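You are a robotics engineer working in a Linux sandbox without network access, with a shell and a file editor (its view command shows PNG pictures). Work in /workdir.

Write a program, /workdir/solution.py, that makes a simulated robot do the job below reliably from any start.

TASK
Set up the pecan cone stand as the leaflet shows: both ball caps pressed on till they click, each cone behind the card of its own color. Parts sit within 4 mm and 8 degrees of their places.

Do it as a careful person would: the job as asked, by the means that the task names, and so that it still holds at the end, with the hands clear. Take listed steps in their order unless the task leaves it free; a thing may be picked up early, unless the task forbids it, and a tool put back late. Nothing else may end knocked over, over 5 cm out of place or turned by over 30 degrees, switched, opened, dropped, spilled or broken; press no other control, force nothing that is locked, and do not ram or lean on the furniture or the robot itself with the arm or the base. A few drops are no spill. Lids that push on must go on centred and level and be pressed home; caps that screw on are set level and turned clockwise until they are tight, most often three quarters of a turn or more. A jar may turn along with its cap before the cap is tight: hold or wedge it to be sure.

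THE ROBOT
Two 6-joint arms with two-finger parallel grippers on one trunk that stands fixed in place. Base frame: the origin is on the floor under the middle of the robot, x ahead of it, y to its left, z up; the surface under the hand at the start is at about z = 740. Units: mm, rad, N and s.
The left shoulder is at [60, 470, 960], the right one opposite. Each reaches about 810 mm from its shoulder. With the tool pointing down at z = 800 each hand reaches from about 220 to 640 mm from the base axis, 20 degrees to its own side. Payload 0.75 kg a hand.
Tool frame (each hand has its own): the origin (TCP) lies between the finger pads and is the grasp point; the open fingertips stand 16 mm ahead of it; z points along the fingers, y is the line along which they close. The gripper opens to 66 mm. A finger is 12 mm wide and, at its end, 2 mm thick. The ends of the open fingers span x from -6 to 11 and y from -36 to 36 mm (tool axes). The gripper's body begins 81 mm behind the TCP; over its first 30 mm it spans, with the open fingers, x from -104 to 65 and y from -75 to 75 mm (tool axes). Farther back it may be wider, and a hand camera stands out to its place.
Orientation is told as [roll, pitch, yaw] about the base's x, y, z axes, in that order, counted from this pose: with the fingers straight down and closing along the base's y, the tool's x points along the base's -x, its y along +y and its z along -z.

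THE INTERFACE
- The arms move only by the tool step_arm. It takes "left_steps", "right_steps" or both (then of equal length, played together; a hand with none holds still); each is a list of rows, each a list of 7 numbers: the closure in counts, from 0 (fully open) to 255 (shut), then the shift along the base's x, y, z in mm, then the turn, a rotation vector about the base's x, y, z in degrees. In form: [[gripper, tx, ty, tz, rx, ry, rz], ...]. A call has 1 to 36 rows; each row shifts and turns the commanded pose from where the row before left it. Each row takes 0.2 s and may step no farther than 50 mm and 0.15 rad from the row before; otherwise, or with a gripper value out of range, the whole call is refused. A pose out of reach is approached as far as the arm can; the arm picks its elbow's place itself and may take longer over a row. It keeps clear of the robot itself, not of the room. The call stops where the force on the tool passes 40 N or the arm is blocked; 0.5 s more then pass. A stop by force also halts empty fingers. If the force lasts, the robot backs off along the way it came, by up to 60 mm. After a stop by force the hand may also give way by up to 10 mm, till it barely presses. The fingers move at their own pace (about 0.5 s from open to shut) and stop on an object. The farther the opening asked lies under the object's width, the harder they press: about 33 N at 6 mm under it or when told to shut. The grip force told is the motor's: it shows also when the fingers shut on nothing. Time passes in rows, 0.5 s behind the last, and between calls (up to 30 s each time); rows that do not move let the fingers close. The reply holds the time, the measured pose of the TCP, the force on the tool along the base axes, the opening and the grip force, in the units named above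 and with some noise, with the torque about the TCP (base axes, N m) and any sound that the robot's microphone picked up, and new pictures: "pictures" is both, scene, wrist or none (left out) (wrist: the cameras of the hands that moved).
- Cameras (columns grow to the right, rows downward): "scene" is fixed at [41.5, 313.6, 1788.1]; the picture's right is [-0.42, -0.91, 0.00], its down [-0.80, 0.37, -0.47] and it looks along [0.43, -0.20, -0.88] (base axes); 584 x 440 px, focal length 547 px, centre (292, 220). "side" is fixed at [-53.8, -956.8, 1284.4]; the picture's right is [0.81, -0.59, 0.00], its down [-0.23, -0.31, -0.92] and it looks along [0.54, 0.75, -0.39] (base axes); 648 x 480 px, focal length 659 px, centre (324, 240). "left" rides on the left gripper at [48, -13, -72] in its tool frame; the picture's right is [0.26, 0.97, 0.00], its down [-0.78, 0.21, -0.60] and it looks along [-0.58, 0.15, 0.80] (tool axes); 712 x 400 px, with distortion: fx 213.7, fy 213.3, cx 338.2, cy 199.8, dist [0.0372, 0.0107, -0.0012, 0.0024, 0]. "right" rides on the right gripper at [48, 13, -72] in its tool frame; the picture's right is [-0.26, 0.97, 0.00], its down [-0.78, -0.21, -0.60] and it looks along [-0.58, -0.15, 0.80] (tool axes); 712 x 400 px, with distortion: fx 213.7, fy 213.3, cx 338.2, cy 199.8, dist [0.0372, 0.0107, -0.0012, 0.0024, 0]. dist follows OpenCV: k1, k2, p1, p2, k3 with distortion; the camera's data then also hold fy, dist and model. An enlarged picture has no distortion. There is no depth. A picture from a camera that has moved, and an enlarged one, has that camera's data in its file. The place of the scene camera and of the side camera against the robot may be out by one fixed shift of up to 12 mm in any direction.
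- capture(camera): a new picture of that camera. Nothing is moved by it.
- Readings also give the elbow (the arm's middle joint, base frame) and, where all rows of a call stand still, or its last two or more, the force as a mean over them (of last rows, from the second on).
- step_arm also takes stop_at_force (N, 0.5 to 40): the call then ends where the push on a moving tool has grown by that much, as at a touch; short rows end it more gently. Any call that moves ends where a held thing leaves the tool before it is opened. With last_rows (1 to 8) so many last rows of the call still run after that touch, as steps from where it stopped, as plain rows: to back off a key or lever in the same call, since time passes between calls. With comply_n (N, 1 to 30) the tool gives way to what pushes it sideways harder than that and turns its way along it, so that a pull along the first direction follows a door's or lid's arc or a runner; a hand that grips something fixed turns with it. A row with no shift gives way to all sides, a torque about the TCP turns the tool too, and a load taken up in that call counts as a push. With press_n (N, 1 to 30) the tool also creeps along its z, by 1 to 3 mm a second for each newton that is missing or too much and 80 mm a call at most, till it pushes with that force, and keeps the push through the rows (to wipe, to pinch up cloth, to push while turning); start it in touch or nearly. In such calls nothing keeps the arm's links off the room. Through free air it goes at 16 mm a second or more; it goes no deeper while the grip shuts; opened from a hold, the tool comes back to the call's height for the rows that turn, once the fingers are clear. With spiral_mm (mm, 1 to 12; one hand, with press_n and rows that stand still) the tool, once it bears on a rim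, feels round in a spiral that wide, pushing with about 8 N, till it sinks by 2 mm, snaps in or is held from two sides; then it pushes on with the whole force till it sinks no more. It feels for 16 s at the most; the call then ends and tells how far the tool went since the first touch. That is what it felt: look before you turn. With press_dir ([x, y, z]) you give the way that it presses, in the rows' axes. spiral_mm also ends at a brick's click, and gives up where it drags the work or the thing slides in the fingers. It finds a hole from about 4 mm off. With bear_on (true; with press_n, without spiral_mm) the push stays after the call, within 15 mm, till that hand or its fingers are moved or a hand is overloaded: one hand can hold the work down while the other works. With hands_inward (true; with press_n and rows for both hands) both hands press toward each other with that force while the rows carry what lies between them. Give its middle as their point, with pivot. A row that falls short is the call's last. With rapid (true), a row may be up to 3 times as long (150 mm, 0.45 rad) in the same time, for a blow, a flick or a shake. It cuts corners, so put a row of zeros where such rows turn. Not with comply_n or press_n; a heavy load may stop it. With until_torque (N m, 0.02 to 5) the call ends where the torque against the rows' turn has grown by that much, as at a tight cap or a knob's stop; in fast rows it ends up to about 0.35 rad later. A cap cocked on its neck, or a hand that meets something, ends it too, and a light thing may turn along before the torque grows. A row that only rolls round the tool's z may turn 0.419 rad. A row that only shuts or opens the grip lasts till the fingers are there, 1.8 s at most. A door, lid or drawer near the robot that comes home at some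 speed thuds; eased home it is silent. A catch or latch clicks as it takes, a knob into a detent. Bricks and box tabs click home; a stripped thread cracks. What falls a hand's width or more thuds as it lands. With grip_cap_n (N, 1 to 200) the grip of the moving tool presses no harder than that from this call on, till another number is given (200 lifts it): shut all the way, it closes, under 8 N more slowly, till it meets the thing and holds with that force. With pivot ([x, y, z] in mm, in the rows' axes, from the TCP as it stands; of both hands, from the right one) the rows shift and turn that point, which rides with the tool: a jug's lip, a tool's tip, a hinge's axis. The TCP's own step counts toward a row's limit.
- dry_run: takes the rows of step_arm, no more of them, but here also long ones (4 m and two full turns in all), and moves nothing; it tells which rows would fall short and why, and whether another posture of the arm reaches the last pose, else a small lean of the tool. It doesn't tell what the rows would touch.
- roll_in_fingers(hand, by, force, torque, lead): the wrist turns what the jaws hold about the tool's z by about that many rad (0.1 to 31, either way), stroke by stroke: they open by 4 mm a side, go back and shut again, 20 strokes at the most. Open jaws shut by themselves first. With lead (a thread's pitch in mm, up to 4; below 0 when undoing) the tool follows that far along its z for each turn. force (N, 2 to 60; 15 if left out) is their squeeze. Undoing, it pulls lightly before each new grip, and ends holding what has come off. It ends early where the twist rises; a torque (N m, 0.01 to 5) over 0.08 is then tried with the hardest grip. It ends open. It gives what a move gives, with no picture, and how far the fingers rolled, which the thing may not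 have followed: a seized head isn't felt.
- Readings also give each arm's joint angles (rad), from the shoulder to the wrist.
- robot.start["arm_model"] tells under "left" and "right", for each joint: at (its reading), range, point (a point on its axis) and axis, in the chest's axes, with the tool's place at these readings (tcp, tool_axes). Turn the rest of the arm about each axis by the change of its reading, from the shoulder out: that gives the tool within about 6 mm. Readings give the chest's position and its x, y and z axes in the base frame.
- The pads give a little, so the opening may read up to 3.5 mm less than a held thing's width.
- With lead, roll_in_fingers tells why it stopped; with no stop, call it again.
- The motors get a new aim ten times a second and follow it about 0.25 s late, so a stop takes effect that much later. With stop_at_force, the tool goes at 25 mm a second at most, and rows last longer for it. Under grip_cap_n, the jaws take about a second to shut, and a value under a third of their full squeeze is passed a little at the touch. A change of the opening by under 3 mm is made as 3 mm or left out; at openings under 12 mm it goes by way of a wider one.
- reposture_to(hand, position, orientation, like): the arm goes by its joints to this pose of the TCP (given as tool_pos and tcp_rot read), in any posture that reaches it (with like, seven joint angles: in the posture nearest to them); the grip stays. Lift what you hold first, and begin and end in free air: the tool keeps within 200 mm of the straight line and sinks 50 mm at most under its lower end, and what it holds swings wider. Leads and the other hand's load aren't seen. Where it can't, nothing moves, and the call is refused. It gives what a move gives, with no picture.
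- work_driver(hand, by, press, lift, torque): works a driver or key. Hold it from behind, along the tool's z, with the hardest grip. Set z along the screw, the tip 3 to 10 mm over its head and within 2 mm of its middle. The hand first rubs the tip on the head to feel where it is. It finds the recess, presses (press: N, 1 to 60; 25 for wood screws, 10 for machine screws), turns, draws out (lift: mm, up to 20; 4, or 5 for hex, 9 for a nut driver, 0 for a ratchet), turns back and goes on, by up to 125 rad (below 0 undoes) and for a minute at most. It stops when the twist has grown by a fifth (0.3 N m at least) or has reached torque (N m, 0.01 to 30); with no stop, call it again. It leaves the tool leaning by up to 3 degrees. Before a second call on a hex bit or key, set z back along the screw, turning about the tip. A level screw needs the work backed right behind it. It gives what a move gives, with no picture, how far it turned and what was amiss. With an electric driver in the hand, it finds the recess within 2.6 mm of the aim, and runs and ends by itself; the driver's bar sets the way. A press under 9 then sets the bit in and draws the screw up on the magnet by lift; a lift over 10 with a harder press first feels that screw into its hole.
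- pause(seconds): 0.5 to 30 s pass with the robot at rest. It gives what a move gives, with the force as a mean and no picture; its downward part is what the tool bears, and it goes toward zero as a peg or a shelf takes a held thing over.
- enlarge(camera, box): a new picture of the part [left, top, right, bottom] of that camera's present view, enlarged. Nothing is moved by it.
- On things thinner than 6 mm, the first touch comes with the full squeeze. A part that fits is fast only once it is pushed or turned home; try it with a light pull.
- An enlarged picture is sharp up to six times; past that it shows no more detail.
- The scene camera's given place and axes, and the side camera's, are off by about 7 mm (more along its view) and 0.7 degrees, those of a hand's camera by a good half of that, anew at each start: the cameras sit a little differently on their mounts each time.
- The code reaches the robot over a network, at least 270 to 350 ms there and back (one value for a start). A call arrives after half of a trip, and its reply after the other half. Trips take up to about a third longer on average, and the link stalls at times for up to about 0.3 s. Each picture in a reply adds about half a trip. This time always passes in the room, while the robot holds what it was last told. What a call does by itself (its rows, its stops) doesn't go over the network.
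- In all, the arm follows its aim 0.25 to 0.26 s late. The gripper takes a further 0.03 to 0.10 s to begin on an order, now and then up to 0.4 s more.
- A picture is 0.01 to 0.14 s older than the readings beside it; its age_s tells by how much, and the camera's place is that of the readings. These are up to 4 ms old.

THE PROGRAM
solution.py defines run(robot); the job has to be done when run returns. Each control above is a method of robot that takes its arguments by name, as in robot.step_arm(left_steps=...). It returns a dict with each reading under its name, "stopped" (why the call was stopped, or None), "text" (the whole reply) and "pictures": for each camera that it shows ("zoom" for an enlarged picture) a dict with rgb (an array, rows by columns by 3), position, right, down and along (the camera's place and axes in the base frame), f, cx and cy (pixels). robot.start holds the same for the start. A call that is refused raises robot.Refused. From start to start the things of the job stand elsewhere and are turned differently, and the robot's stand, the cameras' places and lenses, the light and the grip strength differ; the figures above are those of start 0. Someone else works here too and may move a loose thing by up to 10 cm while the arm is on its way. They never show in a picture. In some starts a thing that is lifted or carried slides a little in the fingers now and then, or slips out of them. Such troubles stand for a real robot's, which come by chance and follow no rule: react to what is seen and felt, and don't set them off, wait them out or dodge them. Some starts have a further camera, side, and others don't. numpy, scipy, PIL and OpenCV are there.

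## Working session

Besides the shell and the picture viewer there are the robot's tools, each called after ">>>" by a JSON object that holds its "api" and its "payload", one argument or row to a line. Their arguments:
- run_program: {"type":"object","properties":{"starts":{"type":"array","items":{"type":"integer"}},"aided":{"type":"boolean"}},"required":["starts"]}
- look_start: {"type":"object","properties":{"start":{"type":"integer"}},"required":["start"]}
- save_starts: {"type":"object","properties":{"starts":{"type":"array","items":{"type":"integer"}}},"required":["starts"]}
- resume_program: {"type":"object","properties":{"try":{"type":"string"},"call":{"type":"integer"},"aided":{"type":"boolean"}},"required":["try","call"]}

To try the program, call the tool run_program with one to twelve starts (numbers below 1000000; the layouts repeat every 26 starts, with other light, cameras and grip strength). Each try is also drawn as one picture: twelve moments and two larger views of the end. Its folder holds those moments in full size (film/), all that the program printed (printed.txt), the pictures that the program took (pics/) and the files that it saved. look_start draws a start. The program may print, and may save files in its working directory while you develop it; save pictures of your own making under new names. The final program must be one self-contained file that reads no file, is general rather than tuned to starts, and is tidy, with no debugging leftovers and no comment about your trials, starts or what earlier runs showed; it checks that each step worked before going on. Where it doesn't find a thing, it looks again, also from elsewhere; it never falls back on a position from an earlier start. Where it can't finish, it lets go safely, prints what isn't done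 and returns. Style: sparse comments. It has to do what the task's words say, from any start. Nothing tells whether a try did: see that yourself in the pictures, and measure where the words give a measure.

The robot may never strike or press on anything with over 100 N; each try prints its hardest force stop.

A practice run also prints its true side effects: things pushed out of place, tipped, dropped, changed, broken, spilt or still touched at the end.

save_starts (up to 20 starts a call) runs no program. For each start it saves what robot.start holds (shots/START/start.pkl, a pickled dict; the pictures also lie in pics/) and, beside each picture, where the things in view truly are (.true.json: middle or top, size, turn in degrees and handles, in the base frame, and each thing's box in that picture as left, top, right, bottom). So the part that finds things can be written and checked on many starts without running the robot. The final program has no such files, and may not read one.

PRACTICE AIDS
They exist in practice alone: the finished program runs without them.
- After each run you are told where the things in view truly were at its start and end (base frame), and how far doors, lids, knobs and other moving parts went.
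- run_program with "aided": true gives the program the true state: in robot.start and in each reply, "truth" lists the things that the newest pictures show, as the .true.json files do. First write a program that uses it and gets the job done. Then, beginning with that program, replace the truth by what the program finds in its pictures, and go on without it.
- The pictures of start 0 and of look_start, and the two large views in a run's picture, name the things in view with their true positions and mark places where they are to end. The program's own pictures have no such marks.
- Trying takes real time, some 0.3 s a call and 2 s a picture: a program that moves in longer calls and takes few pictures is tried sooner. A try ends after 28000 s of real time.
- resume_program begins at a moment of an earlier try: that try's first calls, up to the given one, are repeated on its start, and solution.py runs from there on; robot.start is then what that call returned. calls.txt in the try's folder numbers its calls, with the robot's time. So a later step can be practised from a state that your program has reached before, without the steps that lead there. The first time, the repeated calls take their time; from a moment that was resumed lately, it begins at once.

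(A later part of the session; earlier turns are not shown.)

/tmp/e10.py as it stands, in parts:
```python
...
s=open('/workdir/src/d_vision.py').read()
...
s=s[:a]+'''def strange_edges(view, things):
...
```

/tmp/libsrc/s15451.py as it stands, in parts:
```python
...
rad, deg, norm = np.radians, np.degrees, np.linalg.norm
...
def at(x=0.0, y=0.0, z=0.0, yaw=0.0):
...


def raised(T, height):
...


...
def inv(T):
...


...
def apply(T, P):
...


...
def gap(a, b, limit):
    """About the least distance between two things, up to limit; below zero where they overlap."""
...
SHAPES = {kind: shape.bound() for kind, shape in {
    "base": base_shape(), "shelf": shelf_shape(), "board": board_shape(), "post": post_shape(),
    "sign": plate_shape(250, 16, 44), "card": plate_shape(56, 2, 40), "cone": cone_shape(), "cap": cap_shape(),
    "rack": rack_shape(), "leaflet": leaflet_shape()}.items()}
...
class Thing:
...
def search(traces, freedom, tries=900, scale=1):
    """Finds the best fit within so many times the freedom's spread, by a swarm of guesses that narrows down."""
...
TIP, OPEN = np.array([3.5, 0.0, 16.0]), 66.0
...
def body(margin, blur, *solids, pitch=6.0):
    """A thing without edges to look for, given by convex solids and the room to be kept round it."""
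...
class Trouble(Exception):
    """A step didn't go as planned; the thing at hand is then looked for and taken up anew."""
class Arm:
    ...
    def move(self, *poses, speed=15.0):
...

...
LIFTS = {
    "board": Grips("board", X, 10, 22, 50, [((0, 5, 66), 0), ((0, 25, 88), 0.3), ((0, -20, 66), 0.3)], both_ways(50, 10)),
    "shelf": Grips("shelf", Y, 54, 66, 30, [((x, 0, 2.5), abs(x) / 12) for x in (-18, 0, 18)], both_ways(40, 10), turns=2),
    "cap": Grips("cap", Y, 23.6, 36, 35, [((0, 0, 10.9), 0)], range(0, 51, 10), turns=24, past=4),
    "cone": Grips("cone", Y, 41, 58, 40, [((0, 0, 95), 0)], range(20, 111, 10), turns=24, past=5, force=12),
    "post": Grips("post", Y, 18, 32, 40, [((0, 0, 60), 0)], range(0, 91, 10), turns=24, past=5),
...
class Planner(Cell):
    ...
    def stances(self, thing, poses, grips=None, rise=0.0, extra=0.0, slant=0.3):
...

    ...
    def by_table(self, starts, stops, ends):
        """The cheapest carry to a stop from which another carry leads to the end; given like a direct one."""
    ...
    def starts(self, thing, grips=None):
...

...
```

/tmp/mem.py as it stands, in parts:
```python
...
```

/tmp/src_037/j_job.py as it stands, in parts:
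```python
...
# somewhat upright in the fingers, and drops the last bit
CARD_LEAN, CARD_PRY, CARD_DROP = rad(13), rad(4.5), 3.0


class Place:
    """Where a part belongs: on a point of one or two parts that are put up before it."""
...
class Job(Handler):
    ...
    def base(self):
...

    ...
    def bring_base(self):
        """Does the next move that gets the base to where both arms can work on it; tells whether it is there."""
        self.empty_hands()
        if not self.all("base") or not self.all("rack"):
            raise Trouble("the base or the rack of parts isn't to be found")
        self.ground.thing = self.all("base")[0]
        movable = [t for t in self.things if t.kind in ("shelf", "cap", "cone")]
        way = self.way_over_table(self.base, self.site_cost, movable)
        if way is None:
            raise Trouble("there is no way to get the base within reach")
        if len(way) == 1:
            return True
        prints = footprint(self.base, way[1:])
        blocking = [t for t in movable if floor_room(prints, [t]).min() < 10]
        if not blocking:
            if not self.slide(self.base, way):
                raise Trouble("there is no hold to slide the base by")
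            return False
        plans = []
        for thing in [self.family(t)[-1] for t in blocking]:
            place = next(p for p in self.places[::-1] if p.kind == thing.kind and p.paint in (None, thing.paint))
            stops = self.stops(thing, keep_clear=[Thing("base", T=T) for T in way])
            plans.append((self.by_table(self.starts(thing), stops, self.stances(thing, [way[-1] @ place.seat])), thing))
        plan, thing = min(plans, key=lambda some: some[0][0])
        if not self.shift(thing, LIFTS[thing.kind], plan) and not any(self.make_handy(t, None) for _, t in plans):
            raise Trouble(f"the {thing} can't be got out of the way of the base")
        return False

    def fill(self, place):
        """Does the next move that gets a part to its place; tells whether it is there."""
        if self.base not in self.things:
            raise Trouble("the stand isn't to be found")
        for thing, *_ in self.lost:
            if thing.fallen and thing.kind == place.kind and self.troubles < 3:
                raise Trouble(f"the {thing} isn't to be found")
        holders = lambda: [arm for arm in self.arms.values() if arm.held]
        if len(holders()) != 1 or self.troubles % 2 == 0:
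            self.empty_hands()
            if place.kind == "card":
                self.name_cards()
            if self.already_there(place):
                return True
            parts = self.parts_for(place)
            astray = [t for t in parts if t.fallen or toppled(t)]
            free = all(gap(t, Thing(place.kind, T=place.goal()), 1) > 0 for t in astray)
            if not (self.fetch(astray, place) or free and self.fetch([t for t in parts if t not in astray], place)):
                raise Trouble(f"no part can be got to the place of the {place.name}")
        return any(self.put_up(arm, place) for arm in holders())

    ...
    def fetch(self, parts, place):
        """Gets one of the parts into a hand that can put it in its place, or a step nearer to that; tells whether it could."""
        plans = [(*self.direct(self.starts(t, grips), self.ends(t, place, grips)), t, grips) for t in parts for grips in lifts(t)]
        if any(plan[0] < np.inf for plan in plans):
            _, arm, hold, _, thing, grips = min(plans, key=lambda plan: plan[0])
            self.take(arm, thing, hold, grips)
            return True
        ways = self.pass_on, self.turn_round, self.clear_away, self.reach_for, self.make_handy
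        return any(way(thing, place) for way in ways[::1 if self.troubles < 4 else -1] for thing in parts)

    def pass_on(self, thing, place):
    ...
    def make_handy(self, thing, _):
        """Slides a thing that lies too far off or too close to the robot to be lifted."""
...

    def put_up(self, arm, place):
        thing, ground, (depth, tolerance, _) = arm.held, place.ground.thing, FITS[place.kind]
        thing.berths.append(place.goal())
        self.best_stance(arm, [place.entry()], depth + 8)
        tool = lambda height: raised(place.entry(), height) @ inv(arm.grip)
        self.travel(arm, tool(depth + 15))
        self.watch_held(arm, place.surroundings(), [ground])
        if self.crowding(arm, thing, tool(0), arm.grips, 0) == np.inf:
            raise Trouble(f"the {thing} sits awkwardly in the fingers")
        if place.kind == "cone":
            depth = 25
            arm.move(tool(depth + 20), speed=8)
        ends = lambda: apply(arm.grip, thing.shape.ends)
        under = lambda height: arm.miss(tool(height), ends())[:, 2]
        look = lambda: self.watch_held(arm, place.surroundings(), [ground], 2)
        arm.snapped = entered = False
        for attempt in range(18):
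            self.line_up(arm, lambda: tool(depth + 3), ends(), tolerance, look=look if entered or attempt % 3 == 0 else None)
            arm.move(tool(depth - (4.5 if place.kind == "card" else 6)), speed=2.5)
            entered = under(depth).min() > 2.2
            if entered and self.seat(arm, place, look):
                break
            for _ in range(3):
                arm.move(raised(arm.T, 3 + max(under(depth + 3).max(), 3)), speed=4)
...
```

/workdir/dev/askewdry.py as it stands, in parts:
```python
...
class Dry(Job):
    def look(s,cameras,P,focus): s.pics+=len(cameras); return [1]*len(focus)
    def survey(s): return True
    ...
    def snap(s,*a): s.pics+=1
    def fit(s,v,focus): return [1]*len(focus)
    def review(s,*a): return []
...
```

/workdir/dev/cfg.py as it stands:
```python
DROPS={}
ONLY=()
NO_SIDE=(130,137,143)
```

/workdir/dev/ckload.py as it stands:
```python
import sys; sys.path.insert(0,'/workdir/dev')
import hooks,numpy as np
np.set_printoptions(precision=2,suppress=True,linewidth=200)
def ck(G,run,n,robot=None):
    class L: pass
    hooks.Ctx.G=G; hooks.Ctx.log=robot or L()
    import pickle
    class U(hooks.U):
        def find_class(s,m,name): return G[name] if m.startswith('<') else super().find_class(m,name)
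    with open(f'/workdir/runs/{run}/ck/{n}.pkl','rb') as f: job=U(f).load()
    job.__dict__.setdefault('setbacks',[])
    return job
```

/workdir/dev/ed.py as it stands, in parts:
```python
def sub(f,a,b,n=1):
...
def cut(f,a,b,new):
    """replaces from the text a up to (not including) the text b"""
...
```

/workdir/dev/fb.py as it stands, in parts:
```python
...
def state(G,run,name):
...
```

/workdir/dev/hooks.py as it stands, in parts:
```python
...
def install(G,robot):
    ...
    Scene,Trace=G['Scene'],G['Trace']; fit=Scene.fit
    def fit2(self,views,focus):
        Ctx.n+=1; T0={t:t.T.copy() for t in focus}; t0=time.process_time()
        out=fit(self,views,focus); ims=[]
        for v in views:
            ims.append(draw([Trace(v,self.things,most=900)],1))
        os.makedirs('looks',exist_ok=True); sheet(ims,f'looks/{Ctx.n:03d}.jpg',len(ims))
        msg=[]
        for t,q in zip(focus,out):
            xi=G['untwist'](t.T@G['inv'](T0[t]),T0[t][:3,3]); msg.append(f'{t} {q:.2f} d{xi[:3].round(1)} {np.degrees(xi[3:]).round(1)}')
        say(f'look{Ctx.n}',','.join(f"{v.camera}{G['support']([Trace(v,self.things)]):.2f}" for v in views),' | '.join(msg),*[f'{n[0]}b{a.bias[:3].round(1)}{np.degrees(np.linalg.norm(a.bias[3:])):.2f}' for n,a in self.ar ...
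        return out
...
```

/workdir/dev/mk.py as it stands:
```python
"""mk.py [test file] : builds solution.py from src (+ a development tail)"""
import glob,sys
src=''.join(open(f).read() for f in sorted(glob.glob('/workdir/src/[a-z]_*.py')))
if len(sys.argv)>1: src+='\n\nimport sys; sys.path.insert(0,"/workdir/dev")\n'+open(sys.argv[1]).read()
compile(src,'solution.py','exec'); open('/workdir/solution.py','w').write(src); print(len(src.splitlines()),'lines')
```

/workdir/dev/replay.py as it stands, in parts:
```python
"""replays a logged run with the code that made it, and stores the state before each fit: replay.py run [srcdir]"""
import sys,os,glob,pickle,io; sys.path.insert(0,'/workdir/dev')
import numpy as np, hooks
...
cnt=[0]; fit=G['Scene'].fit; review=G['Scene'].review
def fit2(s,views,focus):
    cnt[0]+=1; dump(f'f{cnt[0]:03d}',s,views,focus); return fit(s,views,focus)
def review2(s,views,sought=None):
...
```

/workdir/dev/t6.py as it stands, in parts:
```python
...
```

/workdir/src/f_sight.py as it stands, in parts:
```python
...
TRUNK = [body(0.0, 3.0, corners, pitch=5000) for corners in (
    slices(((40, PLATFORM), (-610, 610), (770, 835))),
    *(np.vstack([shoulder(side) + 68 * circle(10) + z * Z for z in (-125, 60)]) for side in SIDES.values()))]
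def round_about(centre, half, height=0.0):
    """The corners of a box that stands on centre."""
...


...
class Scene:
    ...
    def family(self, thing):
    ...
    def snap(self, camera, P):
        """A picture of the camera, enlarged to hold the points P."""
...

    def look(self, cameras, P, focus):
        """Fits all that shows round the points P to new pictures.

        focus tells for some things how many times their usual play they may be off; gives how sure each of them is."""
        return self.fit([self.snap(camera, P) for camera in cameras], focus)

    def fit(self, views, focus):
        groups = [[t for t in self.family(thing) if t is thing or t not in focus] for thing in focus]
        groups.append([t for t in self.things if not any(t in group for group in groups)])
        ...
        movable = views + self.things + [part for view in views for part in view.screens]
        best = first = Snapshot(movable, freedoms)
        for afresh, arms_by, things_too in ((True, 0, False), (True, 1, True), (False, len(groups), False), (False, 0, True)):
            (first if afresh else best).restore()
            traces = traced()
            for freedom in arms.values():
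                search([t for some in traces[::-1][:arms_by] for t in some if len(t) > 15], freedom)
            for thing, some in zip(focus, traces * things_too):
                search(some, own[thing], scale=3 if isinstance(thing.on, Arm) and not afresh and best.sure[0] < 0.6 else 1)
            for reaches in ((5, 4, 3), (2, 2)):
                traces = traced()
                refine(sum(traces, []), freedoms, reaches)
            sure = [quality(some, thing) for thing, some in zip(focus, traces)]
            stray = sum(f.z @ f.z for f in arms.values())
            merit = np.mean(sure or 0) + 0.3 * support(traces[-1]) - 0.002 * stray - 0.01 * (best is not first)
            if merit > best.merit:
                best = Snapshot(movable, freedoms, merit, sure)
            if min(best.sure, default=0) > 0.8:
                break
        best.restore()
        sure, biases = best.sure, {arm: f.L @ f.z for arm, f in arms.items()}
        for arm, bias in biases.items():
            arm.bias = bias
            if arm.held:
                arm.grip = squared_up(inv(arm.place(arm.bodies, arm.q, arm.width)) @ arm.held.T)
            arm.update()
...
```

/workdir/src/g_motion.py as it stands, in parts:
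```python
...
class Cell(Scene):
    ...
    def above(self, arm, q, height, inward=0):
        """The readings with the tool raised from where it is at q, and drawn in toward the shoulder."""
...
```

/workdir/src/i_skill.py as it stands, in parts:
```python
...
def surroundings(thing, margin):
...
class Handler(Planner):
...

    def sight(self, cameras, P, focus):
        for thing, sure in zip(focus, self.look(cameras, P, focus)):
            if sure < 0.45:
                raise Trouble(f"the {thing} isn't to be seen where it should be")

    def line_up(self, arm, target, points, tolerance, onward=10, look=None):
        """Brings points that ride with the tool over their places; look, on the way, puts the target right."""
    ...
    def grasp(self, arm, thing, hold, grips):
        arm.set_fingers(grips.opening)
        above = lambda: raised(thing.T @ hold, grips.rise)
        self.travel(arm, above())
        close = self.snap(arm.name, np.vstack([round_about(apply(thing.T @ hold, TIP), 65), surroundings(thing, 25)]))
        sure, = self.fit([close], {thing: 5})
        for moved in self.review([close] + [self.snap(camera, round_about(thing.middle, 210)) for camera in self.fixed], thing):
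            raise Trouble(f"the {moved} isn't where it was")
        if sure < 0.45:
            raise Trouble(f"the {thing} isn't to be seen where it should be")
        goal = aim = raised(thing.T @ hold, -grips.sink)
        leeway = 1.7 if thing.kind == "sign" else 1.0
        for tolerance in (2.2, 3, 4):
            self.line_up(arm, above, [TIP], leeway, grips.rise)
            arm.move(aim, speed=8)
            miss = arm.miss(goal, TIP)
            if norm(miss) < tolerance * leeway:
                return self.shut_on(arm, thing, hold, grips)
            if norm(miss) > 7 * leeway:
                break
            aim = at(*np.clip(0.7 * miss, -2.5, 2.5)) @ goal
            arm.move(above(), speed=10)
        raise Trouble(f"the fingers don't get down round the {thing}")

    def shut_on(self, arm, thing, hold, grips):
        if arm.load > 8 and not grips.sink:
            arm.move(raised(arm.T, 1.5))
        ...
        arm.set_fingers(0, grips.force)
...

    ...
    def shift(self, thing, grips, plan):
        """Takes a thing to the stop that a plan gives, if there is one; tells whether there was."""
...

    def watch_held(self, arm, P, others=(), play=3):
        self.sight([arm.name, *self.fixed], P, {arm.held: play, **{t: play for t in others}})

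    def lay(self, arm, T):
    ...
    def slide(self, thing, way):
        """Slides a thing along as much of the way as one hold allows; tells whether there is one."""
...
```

```bash
cd /workdir && cat > /tmp/e4.py <<'EOF'
import sys; sys.path.insert(0,'/workdir/dev')
from ed import *
sub('f_sight.py','''    def look(self, cameras, P, focus):
        """Fits all that shows round the points P to new pictures.

        focus tells for some things how many times their usual play they may be off; gives how sure each of them is."""
        return self.fit([self.snap(camera, P) for camera in cameras], focus)

    def fit(self, views, focus):
''','''    def look(self, cameras, P, focus, thorough=False):
        return self.fit([self.snap(camera, P) for camera in cameras], focus, thorough)

    def fit(self, views, focus, thorough=False):
        """Fits all that shows to the views, searching more widely till the fit is good.

        focus tells for some things how many times their usual play they may be off; gives how sure each of them is."""
''')
sub('f_sight.py','''                search(some, own[thing], scale=3 if isinstance(thing.on, Arm) and not afresh and best.sure[0] < 0.6 else 1)
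''','''                slid = isinstance(thing.on, Arm) and not afresh and (thorough or best.sure[0] < 0.6)
                search(some, own[thing], scale=3 if slid else 1)
''')
sub('f_sight.py','if min(best.sure, default=0) > 0.8:','if min(best.sure, default=0) > 0.8 and not thorough:')
EOF
python3 /tmp/e4.py; export OMP_NUM_THREADS=1; (python3 dev/replay.py 037_start141 /tmp/src_037 > /tmp/r1.txt 2>&1 &  python3 dev/replay.py 037_start143 /tmp/src_037 > /tmp/r2.txt 2>&1; wait); tail -1 /tmp/r1.txt /tmp/r2.txt; cat dev/fitbench.py dev/lib.py
```

```text
"""fitbench.py out run... : refits the stored looks, beside the logged results"""
import sys,re,glob,time; sys.path.insert(0,'/workdir/dev')
from lib import *; from fb import *
out=open(sys.argv[1],'w')
for run_ in sys.argv[2:]:
    old={int(m[1]):m[2] for m in re.finditer(r'look(\d+) (.*)',open(f'/workdir/runs/{run_}/dev.txt').read())}
    for f in sorted(glob.glob(f'/workdir/runs/{run_}/fits/f*.pkl')):
        n=int(f[-7:-4]); job,views,focus=state(globals(),run_,f'f{n:03d}'); T0={t:t.T.copy() for t in focus}; t0=time.process_time()
        sure=job.fit(views,focus); dt=time.process_time()-t0
        o=re.findall(r'(\d\.\d\d) d\[([^\]]*)\]',old[n]); s0=[float(a) for a,b in o]; d0=np.array([list(map(float,b.split())) for a,b in o])
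        d=np.array([untwist(t.T@inv(T0[t]),T0[t][:3,3])[:3] for t in focus]); dd=d-d0
        rel=dd[0]-dd[1] if len(dd)>1 else dd[0]
        sup0=np.mean([float(x) for x in re.findall(r'[a-z](\d\.\d\d)',old[n].split()[0])]); sup=np.mean([support([Trace(v,job.things)]) for v in views])
        print(run_[-2:],n,str(next(iter(focus))).replace(' ','_'),len(views),f'{s0[0]:.2f} {sure[0]:.2f} {sup0:.2f} {sup:.2f} {norm(rel):.1f} {dt:.1f}',rel.round(1),file=out,flush=True)
import glob,os
_src=''.join(open(f).read() for f in sorted(glob.glob('/workdir/src/[a-z]_*.py')))
os.makedirs('/tmp/libsrc',exist_ok=True); _p=f'/tmp/libsrc/s{os.getpid()}.py'; open(_p,'w').write(_src)
exec(compile(_src,_p,'exec'))
np.set_printoptions(precision=2,suppress=True,linewidth=200)
def upgrade(job):
    for t in job.things+[t for g in job.lost for t in g]:
        for k,v in Thing('cap').__dict__.items(): t.__dict__.setdefault(k,v)tail: option used in invalid context -- 1
```

```bash
cd /workdir && cat > /tmp/th.py <<'EOF'
import sys,re,glob,time; sys.path.insert(0,'/workdir/dev')
from lib import *; from fb import *
run_=sys.argv[1]
for f in sorted(glob.glob(f'/workdir/runs/{run_}/fits/f*.pkl')):
    n=int(f[-7:-4]); res=[]
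    for th in (False,True):
        job,views,focus=state(globals(),run_,f'f{n:03d}')
        if len(focus)<2 or not isinstance(next(iter(focus)).on,Arm): break
        t0=time.process_time(); sure=job.fit(views,focus,th); t,b=list(focus)
        res.append((sure[0],apply(inv(b.T)@t.T,t.shape.ends),time.process_time()-t0))
    else: print(n,t,f'{res[0][0]:.2f} {res[1][0]:.2f}',(res[1][1]-res[0][1]).round(1).ravel(),f'{res[1][2]:.1f}s',flush=True)
EOF
export OMP_NUM_THREADS=1; python3 /tmp/th.py 037_start141 > /tmp/a1.txt & python3 /tmp/th.py 037_start143 > /tmp/a2.txt; wait; cat /tmp/a1.txt; echo; awk '{s=0; for(i=1;i<=NF;i++){}; print}' /tmp/a2.txt | grep -v -E "\[ ?-?0\. +-?0\. +-?0\. +-?0\. +-?0\. +-?0\.\]"
```

```text
20 board 0.86 0.86 [0. 0. 0. 0. 0. 0.] 1.5s
21 board 0.84 0.84 [0. 0. 0. 0. 0. 0.] 1.4s
22 board 0.88 0.88 [0. 0. 0. 0. 0. 0.] 1.4s
25 board 0.88 0.88 [0. 0. 0. 0. 0. 0.] 1.4s
26 board 0.84 0.84 [0. 0. 0. 0. 0. 0.] 1.4s
27 board 0.88 0.88 [0. 0. 0. 0. 0. 0.] 1.4s
30 shelf 0.70 0.70 [0. 0. 0. 0. 0. 0.] 1.7s
31 shelf 0.73 0.73 [0. 0. 0. 0. 0. 0.] 1.7s
32 shelf 0.67 0.67 [0. 0. 0. 0. 0. 0.] 1.7s
35 shelf 0.70 0.70 [0. 0. 0. 0. 0. 0.] 1.7s
36 shelf 0.70 0.70 [0. 0. 0. 0. 0. 0.] 1.7s
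37 shelf 0.73 0.73 [0. 0. 0. 0. 0. 0.] 1.7s
40 cap 0.90 0.90 [0. 0. 0. 0. 0. 0.] 1.3s
41 cap 0.89 0.89 [0. 0. 0. 0. 0. 0.] 1.4s
44 cap 0.90 0.88 [-0.  0. -0. -0.  0. -0.] 1.2s
45 cap 0.87 0.87 [0. 0. 0. 0. 0. 0.] 1.2s
48 blue cone 0.94 0.94 [0. 0. 0. 0. 0. 0.] 1.5s
49 blue cone 0.94 0.94 [0. 0. 0. 0. 0. 0.] 1.5s
52 green cone 0.93 0.93 [0. 0. 0. 0. 0. 0.] 1.6s
53 green cone 0.93 0.93 [0. 0. 0. 0. 0. 0.] 1.6s
56 red cone 0.95 0.95 [0. 0. 0. 0. 0. 0.] 1.6s
57 red cone 0.96 0.96 [0. 0. 0. 0. 0. 0.] 1.6s
60 post 0.96 0.96 [0. 0. 0. 0. 0. 0.] 1.2s
61 post 0.96 0.96 [0. 0. 0. 0. 0. 0.] 1.2s
62 post 0.96 0.96 [0. 0. 0. 0. 0. 0.] 1.2s
65 post 0.94 0.94 [0. 0. 0. 0. 0. 0.] 1.5s
66 post 0.95 0.95 [0. 0. 0. 0. 0. 0.] 1.5s
67 post 0.94 0.94 [0. 0. 0. 0. 0. 0.] 1.5s
71 sign 0.86 0.91 [-6.4  0.3 -0.1 -6.4  0.2  0. ] 1.9s
72 sign 0.87 0.90 [-6.3  0.4 -0.2 -6.3  0.2 -0. ] 1.9s
73 sign 0.85 0.90 [-6.3  0.3 -0.1 -6.3 -0.1  0.1] 1.8s
74 sign 0.85 0.85 [0. 0. 0. 0. 0. 0.] 1.9s
75 sign 0.86 0.86 [0. 0. 0. 0. 0. 0.] 2.1s
76 sign 0.87 0.91 [-6.2  0.5 -0.2 -6.2 -0.1  0.2] 2.0s
77 sign 0.87 0.90 [-6.2  0.4 -0.2 -6.2 -0.1  0.1] 1.9s
78 sign 0.96 0.96 [0. 0. 0. 0. 0. 0.] 1.9s
79 sign 0.96 0.96 [0. 0. 0. 0. 0. 0.] 1.7s
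80 sign 0.96 0.96 [0. 0. 0. 0. 0. 0.] 1.9s
83 blue cone 0.84 0.90 [-0.1  0.2  0.3 -0.1  0.2  0.3] 1.7s
84 blue cone 0.94 0.94 [0. 0. 0. 0. 0. 0.] 1.7s
87 green cone 0.93 0.93 [0. 0. 0. 0. 0. 0.] 1.8s
88 green cone 0.91 0.91 [0. 0. 0. 0. 0. 0.] 1.9s
91 red cone 0.91 0.91 [0. 0. 0. 0. 0. 0.] 1.7s
92 red cone 0.94 0.94 [0. 0. 0. 0. 0. 0.] 1.7s
95 blue card 0.96 0.96 [-0.  0. -0. -0.  0. -0.] 1.5s
96 blue card 0.93 0.93 [0. 0. 0. 0. 0. 0.] 1.4s
97 blue card 0.73 0.73 [0. 0. 0. 0. 0. 0.] 1.4s
100 green card 0.98 0.98 [0.1 0.  0.  0.1 0.  0. ] 1.4s
101 green card 0.97 0.97 [0. 0. 0. 0. 0. 0.] 1.4s
102 green card 0.97 0.97 [0. 0. 0. 0. 0. 0.] 1.4s
105 red card 0.96 0.96 [-0. -0. -0. -0.  0. -0.] 1.4s
106 red card 0.96 0.96 [0. 0. 0. 0. 0. 0.] 1.4s
107 red card 0.85 0.96 [ 0.2 -1.1 -0.2  0.2 -1.2 -0.2] 1.4s

41 cap 0.83 0.83 [-0.1  0.   0.1 -0.1  0.   0.1] 0.9s
42 cap 0.71 0.74 [-0.   0.1  0.  -0.   0.1  0. ] 0.9s
48 cap 0.68 0.74 [ 0.1  0.  -0.   0.1  0.  -0. ] 0.9s
68 red cone 0.81 0.95 [-1.8 -0.4 -0.4 -1.8 -0.4 -0.4] 1.1s
92 green cone 0.87 0.91 [ 0.1  0.3 -0.7  0.1  0.3 -0.7] 1.3s
97 red cone 0.93 0.83 [-1.1 -0.5  0.5 -1.1 -0.5  0.5] 1.4s
```

```bash
cd /workdir && cat > /tmp/e5.py <<'EOF'
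import sys; sys.path.insert(0,'/workdir/dev')
from ed import *
sub('i_skill.py','''    def sight(self, cameras, P, focus):
        for thing, sure in zip(focus, self.look(cameras, P, focus)):
            if sure < 0.45:
                raise Trouble(f"the {thing} isn't to be seen where it should be")
''','''    def sight(self, cameras, P, focus, thorough=False):
        for thing, sure in zip(focus, self.look(cameras, P, focus, thorough)):
            if sure < 0.45:
                raise Trouble(f"the {thing} isn't to be seen where it should be")

    def make_sure_of(self, thing, arm, point):
        """Has a close look at a thing that is about to be taken at a point, and at its neighbours."""
        close = self.snap(arm.name, np.vstack([round_about(point, 65), surroundings(thing, 25)]))
        sure, = self.fit([close], {thing: 5})
        wide = [self.snap(camera, round_about(thing.middle, 210)) for camera in self.fixed]
        for moved in self.review([close, *wide], thing):
            raise Trouble(f"the {moved} isn't where it was")
        if sure < 0.45:
            raise Trouble(f"the {thing} isn't to be seen where it should be")
''')
cut('i_skill.py','''        close = self.snap(arm.name, np.vstack([round_about(apply(thing.T @ hold, TIP), 65)''','''    def shut_on(self''','''        self.make_sure_of(thing, arm, apply(thing.T @ hold, TIP))
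        goal = aim = raised(thing.T @ hold, -grips.sink)
        leeway = {"sign": 1.7, "cone": 1.4}.get(thing.kind, 1.0)
        for tolerance in (2.2, 3, 4):
            self.line_up(arm, above, [TIP], leeway, grips.rise)
            arm.move(aim, speed=8)
            miss = arm.miss(goal, TIP)
            if norm(miss) < tolerance * leeway:
                if thing.shape.radius > 100:
                    # the fingers wouldn't notice if a long thing had been moved along itself meanwhile
                    self.make_sure_of(thing, arm, apply(arm.T, TIP))
                return self.shut_on(arm, thing, hold, grips)
            if norm(miss) > 7 * leeway:
                break
            aim = at(*np.clip(0.5 * miss, -2.5, 2.5)) @ goal
            arm.move(above(), speed=10)
        raise Trouble(f"the fingers don't get down round the {thing}")

''')
sub('i_skill.py','''    def watch_held(self, arm, P, others=(), play=3):
        self.sight([arm.name, *self.fixed], P, {arm.held: play, **{t: play for t in others}})
''','''    def watch_held(self, arm, P, others=(), play=3, thorough=False):
        self.sight([arm.name, *self.fixed], P, dict.fromkeys([arm.held, *others], play), thorough)
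''')
sub('j_job.py','''        look = lambda: self.watch_held(arm, place.surroundings(), [ground], 2)
''','''        look = lambda: self.watch_held(arm, place.surroundings(), [ground], 2, thorough=attempt > 2)
''')
cut('j_job.py','''        if not blocking:
            if not self.slide(self.base, way):''','''    def fill(self, place):''','''        if blocking and not self.move_aside(blocking, way[-1], [Thing("base", T=T) for T in way]):
            raise Trouble(f"the {blocking[0]} can't be got out of the way of the base")
        if not blocking and not self.slide(self.base, way):
            raise Trouble("there is no hold to slide the base by")
        return False

    def move_aside(self, things, site, keep_clear):
        """Lays one of the things where it can be got to the base at site later on; tells whether it could."""
        plans = []
        for thing in [self.family(t)[-1] for t in things]:
            place = next(p for p in self.places[::-1] if p.kind == thing.kind and p.paint in (None, thing.paint))
            stops, ends = self.stops(thing, keep_clear=keep_clear), self.stances(thing, [site @ place.seat])
            plans.append((self.by_table(self.starts(thing), stops, ends), thing))
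        plan, thing = min(plans, key=lambda some: some[0][0])
        return self.shift(thing, LIFTS[thing.kind], plan) or any(self.make_handy(t, None) for _, t in plans)

''')
sub('j_job.py','''        movable = [t for t in self.things if t.kind in ("shelf", "cap", "cone")]
''','''        movable = [t for t in self.things if t.kind in MOVABLE]
''')
sub('j_job.py','''CARD_LEAN, CARD_PRY, CARD_DROP = rad(13), rad(4.5), 3.0
''','''CARD_LEAN, CARD_PRY, CARD_DROP = rad(13), rad(4.5), 3.0
# the parts that may be laid elsewhere when they are in the way
MOVABLE = "shelf", "cap", "cone"
''')
sub('j_job.py','''        return any(way(thing, place) for way in ways[::1 if self.troubles < 4 else -1] for thing in parts)
''','''        return any(way(thing, place) for way in (*ways[::1 if self.troubles < 4 else -1], self.make_room) for thing in parts)
''')
sub('j_job.py','''    def put_up(self, arm, place):
''','''    def make_room(self, thing, _):
        """Lays the nearest of the loose parts round a thing elsewhere."""
        loose = [t for t in self.things if t.kind in MOVABLE and t is not thing and (t.on is None or t.fallen)]
        near = sorted((t for t in loose if gap(t, thing, 70) < 70), key=lambda t: gap(t, thing, 70))
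        return any(self.move_aside([t], self.base.T, [body(0.0, 0.0, surroundings(thing, 60))]) for t in near)

    def put_up(self, arm, place):
''')
EOF
python3 /tmp/e5.py; sed -i 's/def look(s,cameras,P,focus):/def look(s,cameras,P,focus,*a):/; s/def fit(s,v,focus):/def fit(s,v,focus,*a):/' dev/dry.py dev/dropdry.py dev/askewdry.py; sed -i 's/def fit2(self,views,focus):/def fit2(self,views,focus,*a):/; s/out=fit(self,views,focus);/out=fit(self,views,focus,*a);/' dev/hooks.py; sed -i 's/def fit2(s,views,focus):/def fit2(s,views,focus,*a):/; s/return fit(s,views,focus)/return fit(s,views,focus,*a)/' dev/replay.py; python3 - <<'EOF'
import sys; sys.path.insert(0,'/workdir/dev')
from lib import *
print({k:round(s.radius) for k,s in SHAPES.items()})
EOF
grep -v descend runs/037_start145/dev.txt | grep -E "TROUBLE|CHECK" | tail -22 | cut -c1-150 | head -8; export OMP_NUM_THREADS=1; time python3 dev/dry.py 037_start145:697:front
```

```text
{'base': 154, 'shelf': 128, 'board': 91, 'post': 42, 'sign': 127, 'card': 34, 'cone': 62, 'cap': 13, 'rack': 139, 'leaflet': 260}
[550] CHECKPOINT left sign post wall 1519s
[587] CHECKPOINT right sign post wall 1594s
[640] CHECKPOINT sign wall 1733s
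[663] CHECKPOINT blue front cone wall 1793s
[697] CHECKPOINT blue front cone wall 1899s
[697] TROUBLE no part can be got to the place of the green front cone
[709] CHECKPOINT recover wall 1933s
[709] TROUBLE no part can be got to the place of the green front cone
037_start145:697:front ok 7s calls 54 rows 508 pics 31
   L:cone15 lay(302,536,1) L:cone39 >40 L:cone49 >30
real	0m7.914s
user	0m7.795s
sys	0m0.108s
```

```bash
cd /workdir && for d in runs/03[0-7]*; do [ -f $d/dev.txt ] || continue; grep -q "TEST DROP" $d/dev.txt && continue; echo "$(basename $d): $(grep TROUBLE $d/dev.txt | sed 's/TROUBLE //' | cut -c1-60 | head -5 | tr '\n' ';')"; done | grep -v ": $"; cat dev/drops.py
```

```text
030_start0: [341] the left ball cap doesn't click;[400] the base isn't to be seen where it should be;[434] the stand isn't to be found;[469] the stand isn't to be found;[473] the cap slipped out of the right hand;
030_start27: [511] the sign isn't where it was;[539] out of the right arm's reach;[890] there is no part for the blue card;[923] there is no part for the blue card;[958] there is no part for the blue card;
030_start30: [776] the green card sits awkwardly in the fingers;[786] the green card sits awkwardly in the fingers;[930] the green card doesn't go in;[990] the base isn't to be seen where it should be;[1170] the green card doesn't go in;
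030_start37: [271] the green cone isn't where it was;[318] the red cone isn't where it was;[333] the cap isn't where it was;[370] the right arm was stopped;[401] the right arm was stopped;
031_start55: [402] the right ball cap doesn't click;[429] the right ball cap doesn't click;[455] the right ball cap doesn't click;[481] the right ball cap doesn't click;[507] the right ball cap doesn't click;
031_start57: [222] the shelf slipped out of the left hand;[289] the fingers don't get down round the shelf;[631] the shelf doesn't go in;[781] the shelf isn't to be seen where it should be;[864] the shelf isn't to be seen where it should be;
031_start60: [299] the cap isn't where it was;[577] the post doesn't go in;[617] the sign isn't where it was;[783] the red cone isn't where it was;[800] the red cone isn't where it was;
032_start54: [656] the red cone sits awkwardly in the fingers;[667] the red cone sits awkwardly in the fingers;
032_start58: [133] the fingers missed the base;
032_start61: [324] the fingers missed the cap;[539] the sign is out of reach;[550] the sign is out of reach;[559] the sign is out of reach;[568] the sign is out of reach;
032_start65: [229] the shelf slipped out of the left hand;[284] the shelf isn't where it was;[605] the sign isn't where it was;
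032_start66: [569] the fingers don't get down round the sign;
032_start67: [126] out of the left arm's reach;[581] no clear way for the left arm;[591] the sign sits awkwardly in the fingers;
032_start68: [382] the base isn't to be seen where it should be;[398] the base isn't to be seen where it should be;[625] the sign is out of reach;[636] the sign is out of reach;[645] the sign is out of reach;
032_start69: [97] the shelf isn't where it was;[298] the left arm was stopped;[689] the fingers don't get down round the blue cone;[856] the red cone isn't to be seen where it should be;
034_start70: [524] the sign isn't where it was;[851] the green card doesn't go in;[973] the green card doesn't go in;
034_start73: [576] the fingers don't get down round the sign;
034_start74: [535] the fingers don't get down round the sign;
034_start75: [83] the shelf can't be got out of the way of the base;[94] the shelf can't be got out of the way of the base;[103] the shelf can't be got out of the way of the base;[112] the shelf can't be got out of the way of the base;[121] the shelf can't be got out of the way of the base;
034_start87: [517] the sign isn't where it was;
035_start90: [74] the shelf slipped out of the left hand;[210] the board slipped out of the right hand;[400] there is no hold to slide the sign by;[411] there is no hold to slide the sign by;[420] there is no hold to slide the sign by;
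037_start128: [71] the shelf slipped out of the left hand;[374] the cap isn't to be found;[441] the cap isn't to be found;[510] the cap isn't to be found;[579] no part can be got to the place of the left ball cap;
037_start130: [283] the fingers missed the cap;[672] the green cone isn't to be seen where it should be;
037_start137: [632] out of the left arm's reach;[632] out of the right arm's reach;[632] out of the left arm's reach;
037_start141: [72] the shelf slipped out of the left hand;[681] the sign doesn't go in;
037_start143: [405] the cap isn't to be seen where it should be;
037_start145: [70] the shelf slipped out of the left hand;[99] the shelf slipped out of the left hand;[179] the base isn't to be seen where it should be;[697] no part can be got to the place of the green front con;[709] no part can be got to the place of the green front con;
037_start147: [601] the fingers don't get down round the blue cone;[629] the fingers don't get down round the blue cone;[828] out of the left arm's reach;
import numpy as np
def install(G,cfg,start,say):
    Job,Trouble,norm,SWEEP=G['Job'],G['Trouble'],G['norm'],G['SWEEP']
    drops=dict(cfg.get('DROPS',{}).get(start,{})); ONLY=cfg.get('ONLY',())
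    if isinstance(ONLY,dict): ONLY=ONLY.get(start,())
    def drop(arm):
        say('TEST DROP',arm.held,'from',arm.held.T[:3,3].round(0)); thing,arm.held=arm.held,None
        arm.set_fingers(min(arm.width+14,66)); arm.set_fingers(0); arm.held=thing; arm.least_width=np.inf
        raise Trouble(f'the {thing} slipped out (test)')
    put_up=Job.put_up
    def put_up2(self,arm,place):
        share=drops.pop(place.name,None)
        if share is None: return put_up(self,arm,place)
        if share==0: drop(arm)
        def sweep(route,speed=38.0):
            del arm.sweep
            d=np.r_[0,np.cumsum(norm(np.diff(route,axis=0)*SWEEP,axis=1))]; k=np.searchsorted(d,share*d[-1]*.999)
            q=route[k-1]+(route[k]-route[k-1])*(share*d[-1]-d[k-1])/(d[k]-d[k-1]); arm.sweep(list(route[:k])+[q]); drop(arm)
        arm.sweep=sweep
        return put_up(self,arm,place)
    Job.put_up=put_up2
    if ONLY:
        fill=Job.fill
        Job.fill=lambda s,p: fill(s,p) if any(w in p.name for w in ONLY) else True
        Job.inspect=lambda s: True
```

```bash
cd /workdir && export OMP_NUM_THREADS=1; (python3 dev/dry.py 3 5 25 23 > /tmp/d1.txt 2>&1 & python3 dev/dry.py 0 9 16 24 > /tmp/d2.txt 2>&1; wait); cat /tmp/d1.txt /tmp/d2.txt | cut -c1-420
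```

```text
3 ok 34s calls 394 rows 3625 pics 305
   L:shelf10 lay(271,352,0) L:shelf10 lay(282,352,10) L:base30w10.4 slid(522,54,-109) L:base15w10.4 slid(387,24,-19) R:board30 >30 R:board10 >10 L:shelf10 >10 L:shelf10 >10 R:cap0 >0 R:cap20 >20 L:cone29 >50 L:cone29 >50 L:cone29 >50 R:post30 >30 R:post40 >40 R:sign30 hand >30 L:cone1 >80 L:cone9 >70 L:cone9 >70 R:card20 >24 R:card10 >16 R:card20 >24
5 ok 33s calls 411 rows 3748 pics 307
   L:shelf10 lay(271,330,0) L:shelf10 lay(282,330,10) L:base15w10.4 slid(410,37,-8) R:board40 >40 R:board10 >10 L:shelf10 >10 L:shelf10 >10 R:cap0 >0 R:cap30 >30 L:cone29 >50 L:cone29 >50 L:cone29 >50 R:post30 >30 R:post50 >50 tip25 x0 q[ 0.11  0.97  1.09  0.77  0.81 -2.17] R:sign38w16 hand >30 L:cone1 lay(509,258,1) L:cone29 >50 L:cone1 lay(493,416,1) L:cone49 >30 L:cone9 >70 R:card10 >16 R:card10 >16 R:card20 >24
25 ok 32s calls 378 rows 3297 pics 293
   L:shelf10 lay(271,308,0) L:shelf10 lay(260,308,10) L:base15w10.4 slid(405,16,-35) R:board20 >20 R:board20 >20 L:shelf10 >10 L:shelf10 >10 R:cap10 >10 R:cap10 >10 L:cone29 >50 L:cone29 >50 L:cone29 >50 R:post30 >30 R:post30 >30 R:sign45 hand >30 L:cone1 >80 L:cone9 >70 L:cone9 >70 R:card20 >24 R:card10 >16 R:card20 >24
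23 ok 34s calls 388 rows 3331 pics 303
   L:shelf0 lay(401,506,0) L:shelf15w37.5 slid(271,58,-90) L:shelf0 lay(401,495,10) L:base0w10.4 slid(358,29,-34) R:board20 >20 R:board20 >20 L:shelf0 >0 L:shelf0 >0 R:cap10 >10 R:cap10 >10 L:cone29 >50 L:cone29 >50 L:cone29 >50 R:post30 >30 R:post30 >30 R:sign30 hand >30 L:cone9 >70 L:cone19 >60 L:cone19 >60 R:card20 >24 R:card10 >16 R:card10 >16
0 ok 36s calls 422 rows 3809 pics 318
   L:shelf10 lay(321,374,0) L:shelf10 lay(332,374,10) L:base15w10.4 slid(427,40,-15) R:board40 >40 R:board20 >20 L:shelf10 >10 L:shelf10 >10 R:cap10 >10 R:cap30 >30 L:cone19 >60 L:cone19 >60 L:cone19 >60 R:post30 >30 R:post50 >50 R:sign15 hand >45 L:cone21 lay(517,228,1) L:cone29 >50 L:cone11 lay(553,404,1) L:cone49 >30 L:cone11 lay(567,300,1) L:cone59 >20 R:card10 >16 R:card10 >16 R:card20 >24
9 ok 29s calls 378 rows 3380 pics 293
   L:shelf10 lay(271,330,0) L:shelf10 lay(282,330,10) L:base15w10.4 slid(390,30,-23) R:board30 >30 R:board20 >20 L:shelf10 >10 L:shelf10 >10 R:cap0 >0 R:cap20 >20 L:cone29 >50 L:cone29 >50 L:cone29 >50 R:post30 >30 R:post40 >40 tip45 x0 q[ 0.28  1.13  0.86  0.23  0.35 -2.11] R:sign47w16 hand >45 L:cone1 >80 L:cone17 >70 L:cone1 >80 R:card20 >24 R:card10 >16 R:card20 >24
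16 ok 28s calls 379 rows 3409 pics 293
   L:shelf10 lay(271,374,0) L:shelf10 lay(282,374,10) L:base0w10.4 slid(383,55,-8) R:board40 >40 R:board10 >10 L:shelf10 >10 L:shelf10 >10 R:cap0 >0 R:cap30 >30 L:cone29 >50 L:cone29 >50 L:cone29 >50 R:post30 >30 R:post50 >50 tip55 x25 q[ 0.42  1.15  0.9   0.94  0.24 -2.64] R:sign55w16 hand >45 L:cone1 >80 L:cone9 >70 L:cone9 >70 R:card10 >16 R:card10 >16 R:card20 >24
24 ok 32s calls 406 rows 3656 pics 308
   L:shelf0 lay(401,506,0) L:shelf15w37.5 slid(269,12,-91) L:shelf0 lay(401,495,10) L:base0w10.4 slid(362,36,-18) R:board30 >30 R:board10 >10 L:shelf0 >0 L:shelf0 >0 R:cap0 >0 R:cap20 >20 L:cone29 >50 L:cone29 >50 L:cone29 >50 R:post30 >30 R:post40 >40 R:sign30 hand >30 L:cone9 >70 L:cone9 >70 L:cone9 lay(455,270,1) L:cone59 >20 R:card20 >24 R:card10 >16 R:card10 >16
```

```bash
cd /workdir && printf 'DROPS={}\nONLY=()\nNO_SIDE=(159,164,168)\n' > dev/cfg.py && python3 dev/mk.py dev/t6.py && rm -rf /tmp/src_038 && cp -r src /tmp/src_038
```

```text
2716 lines
```

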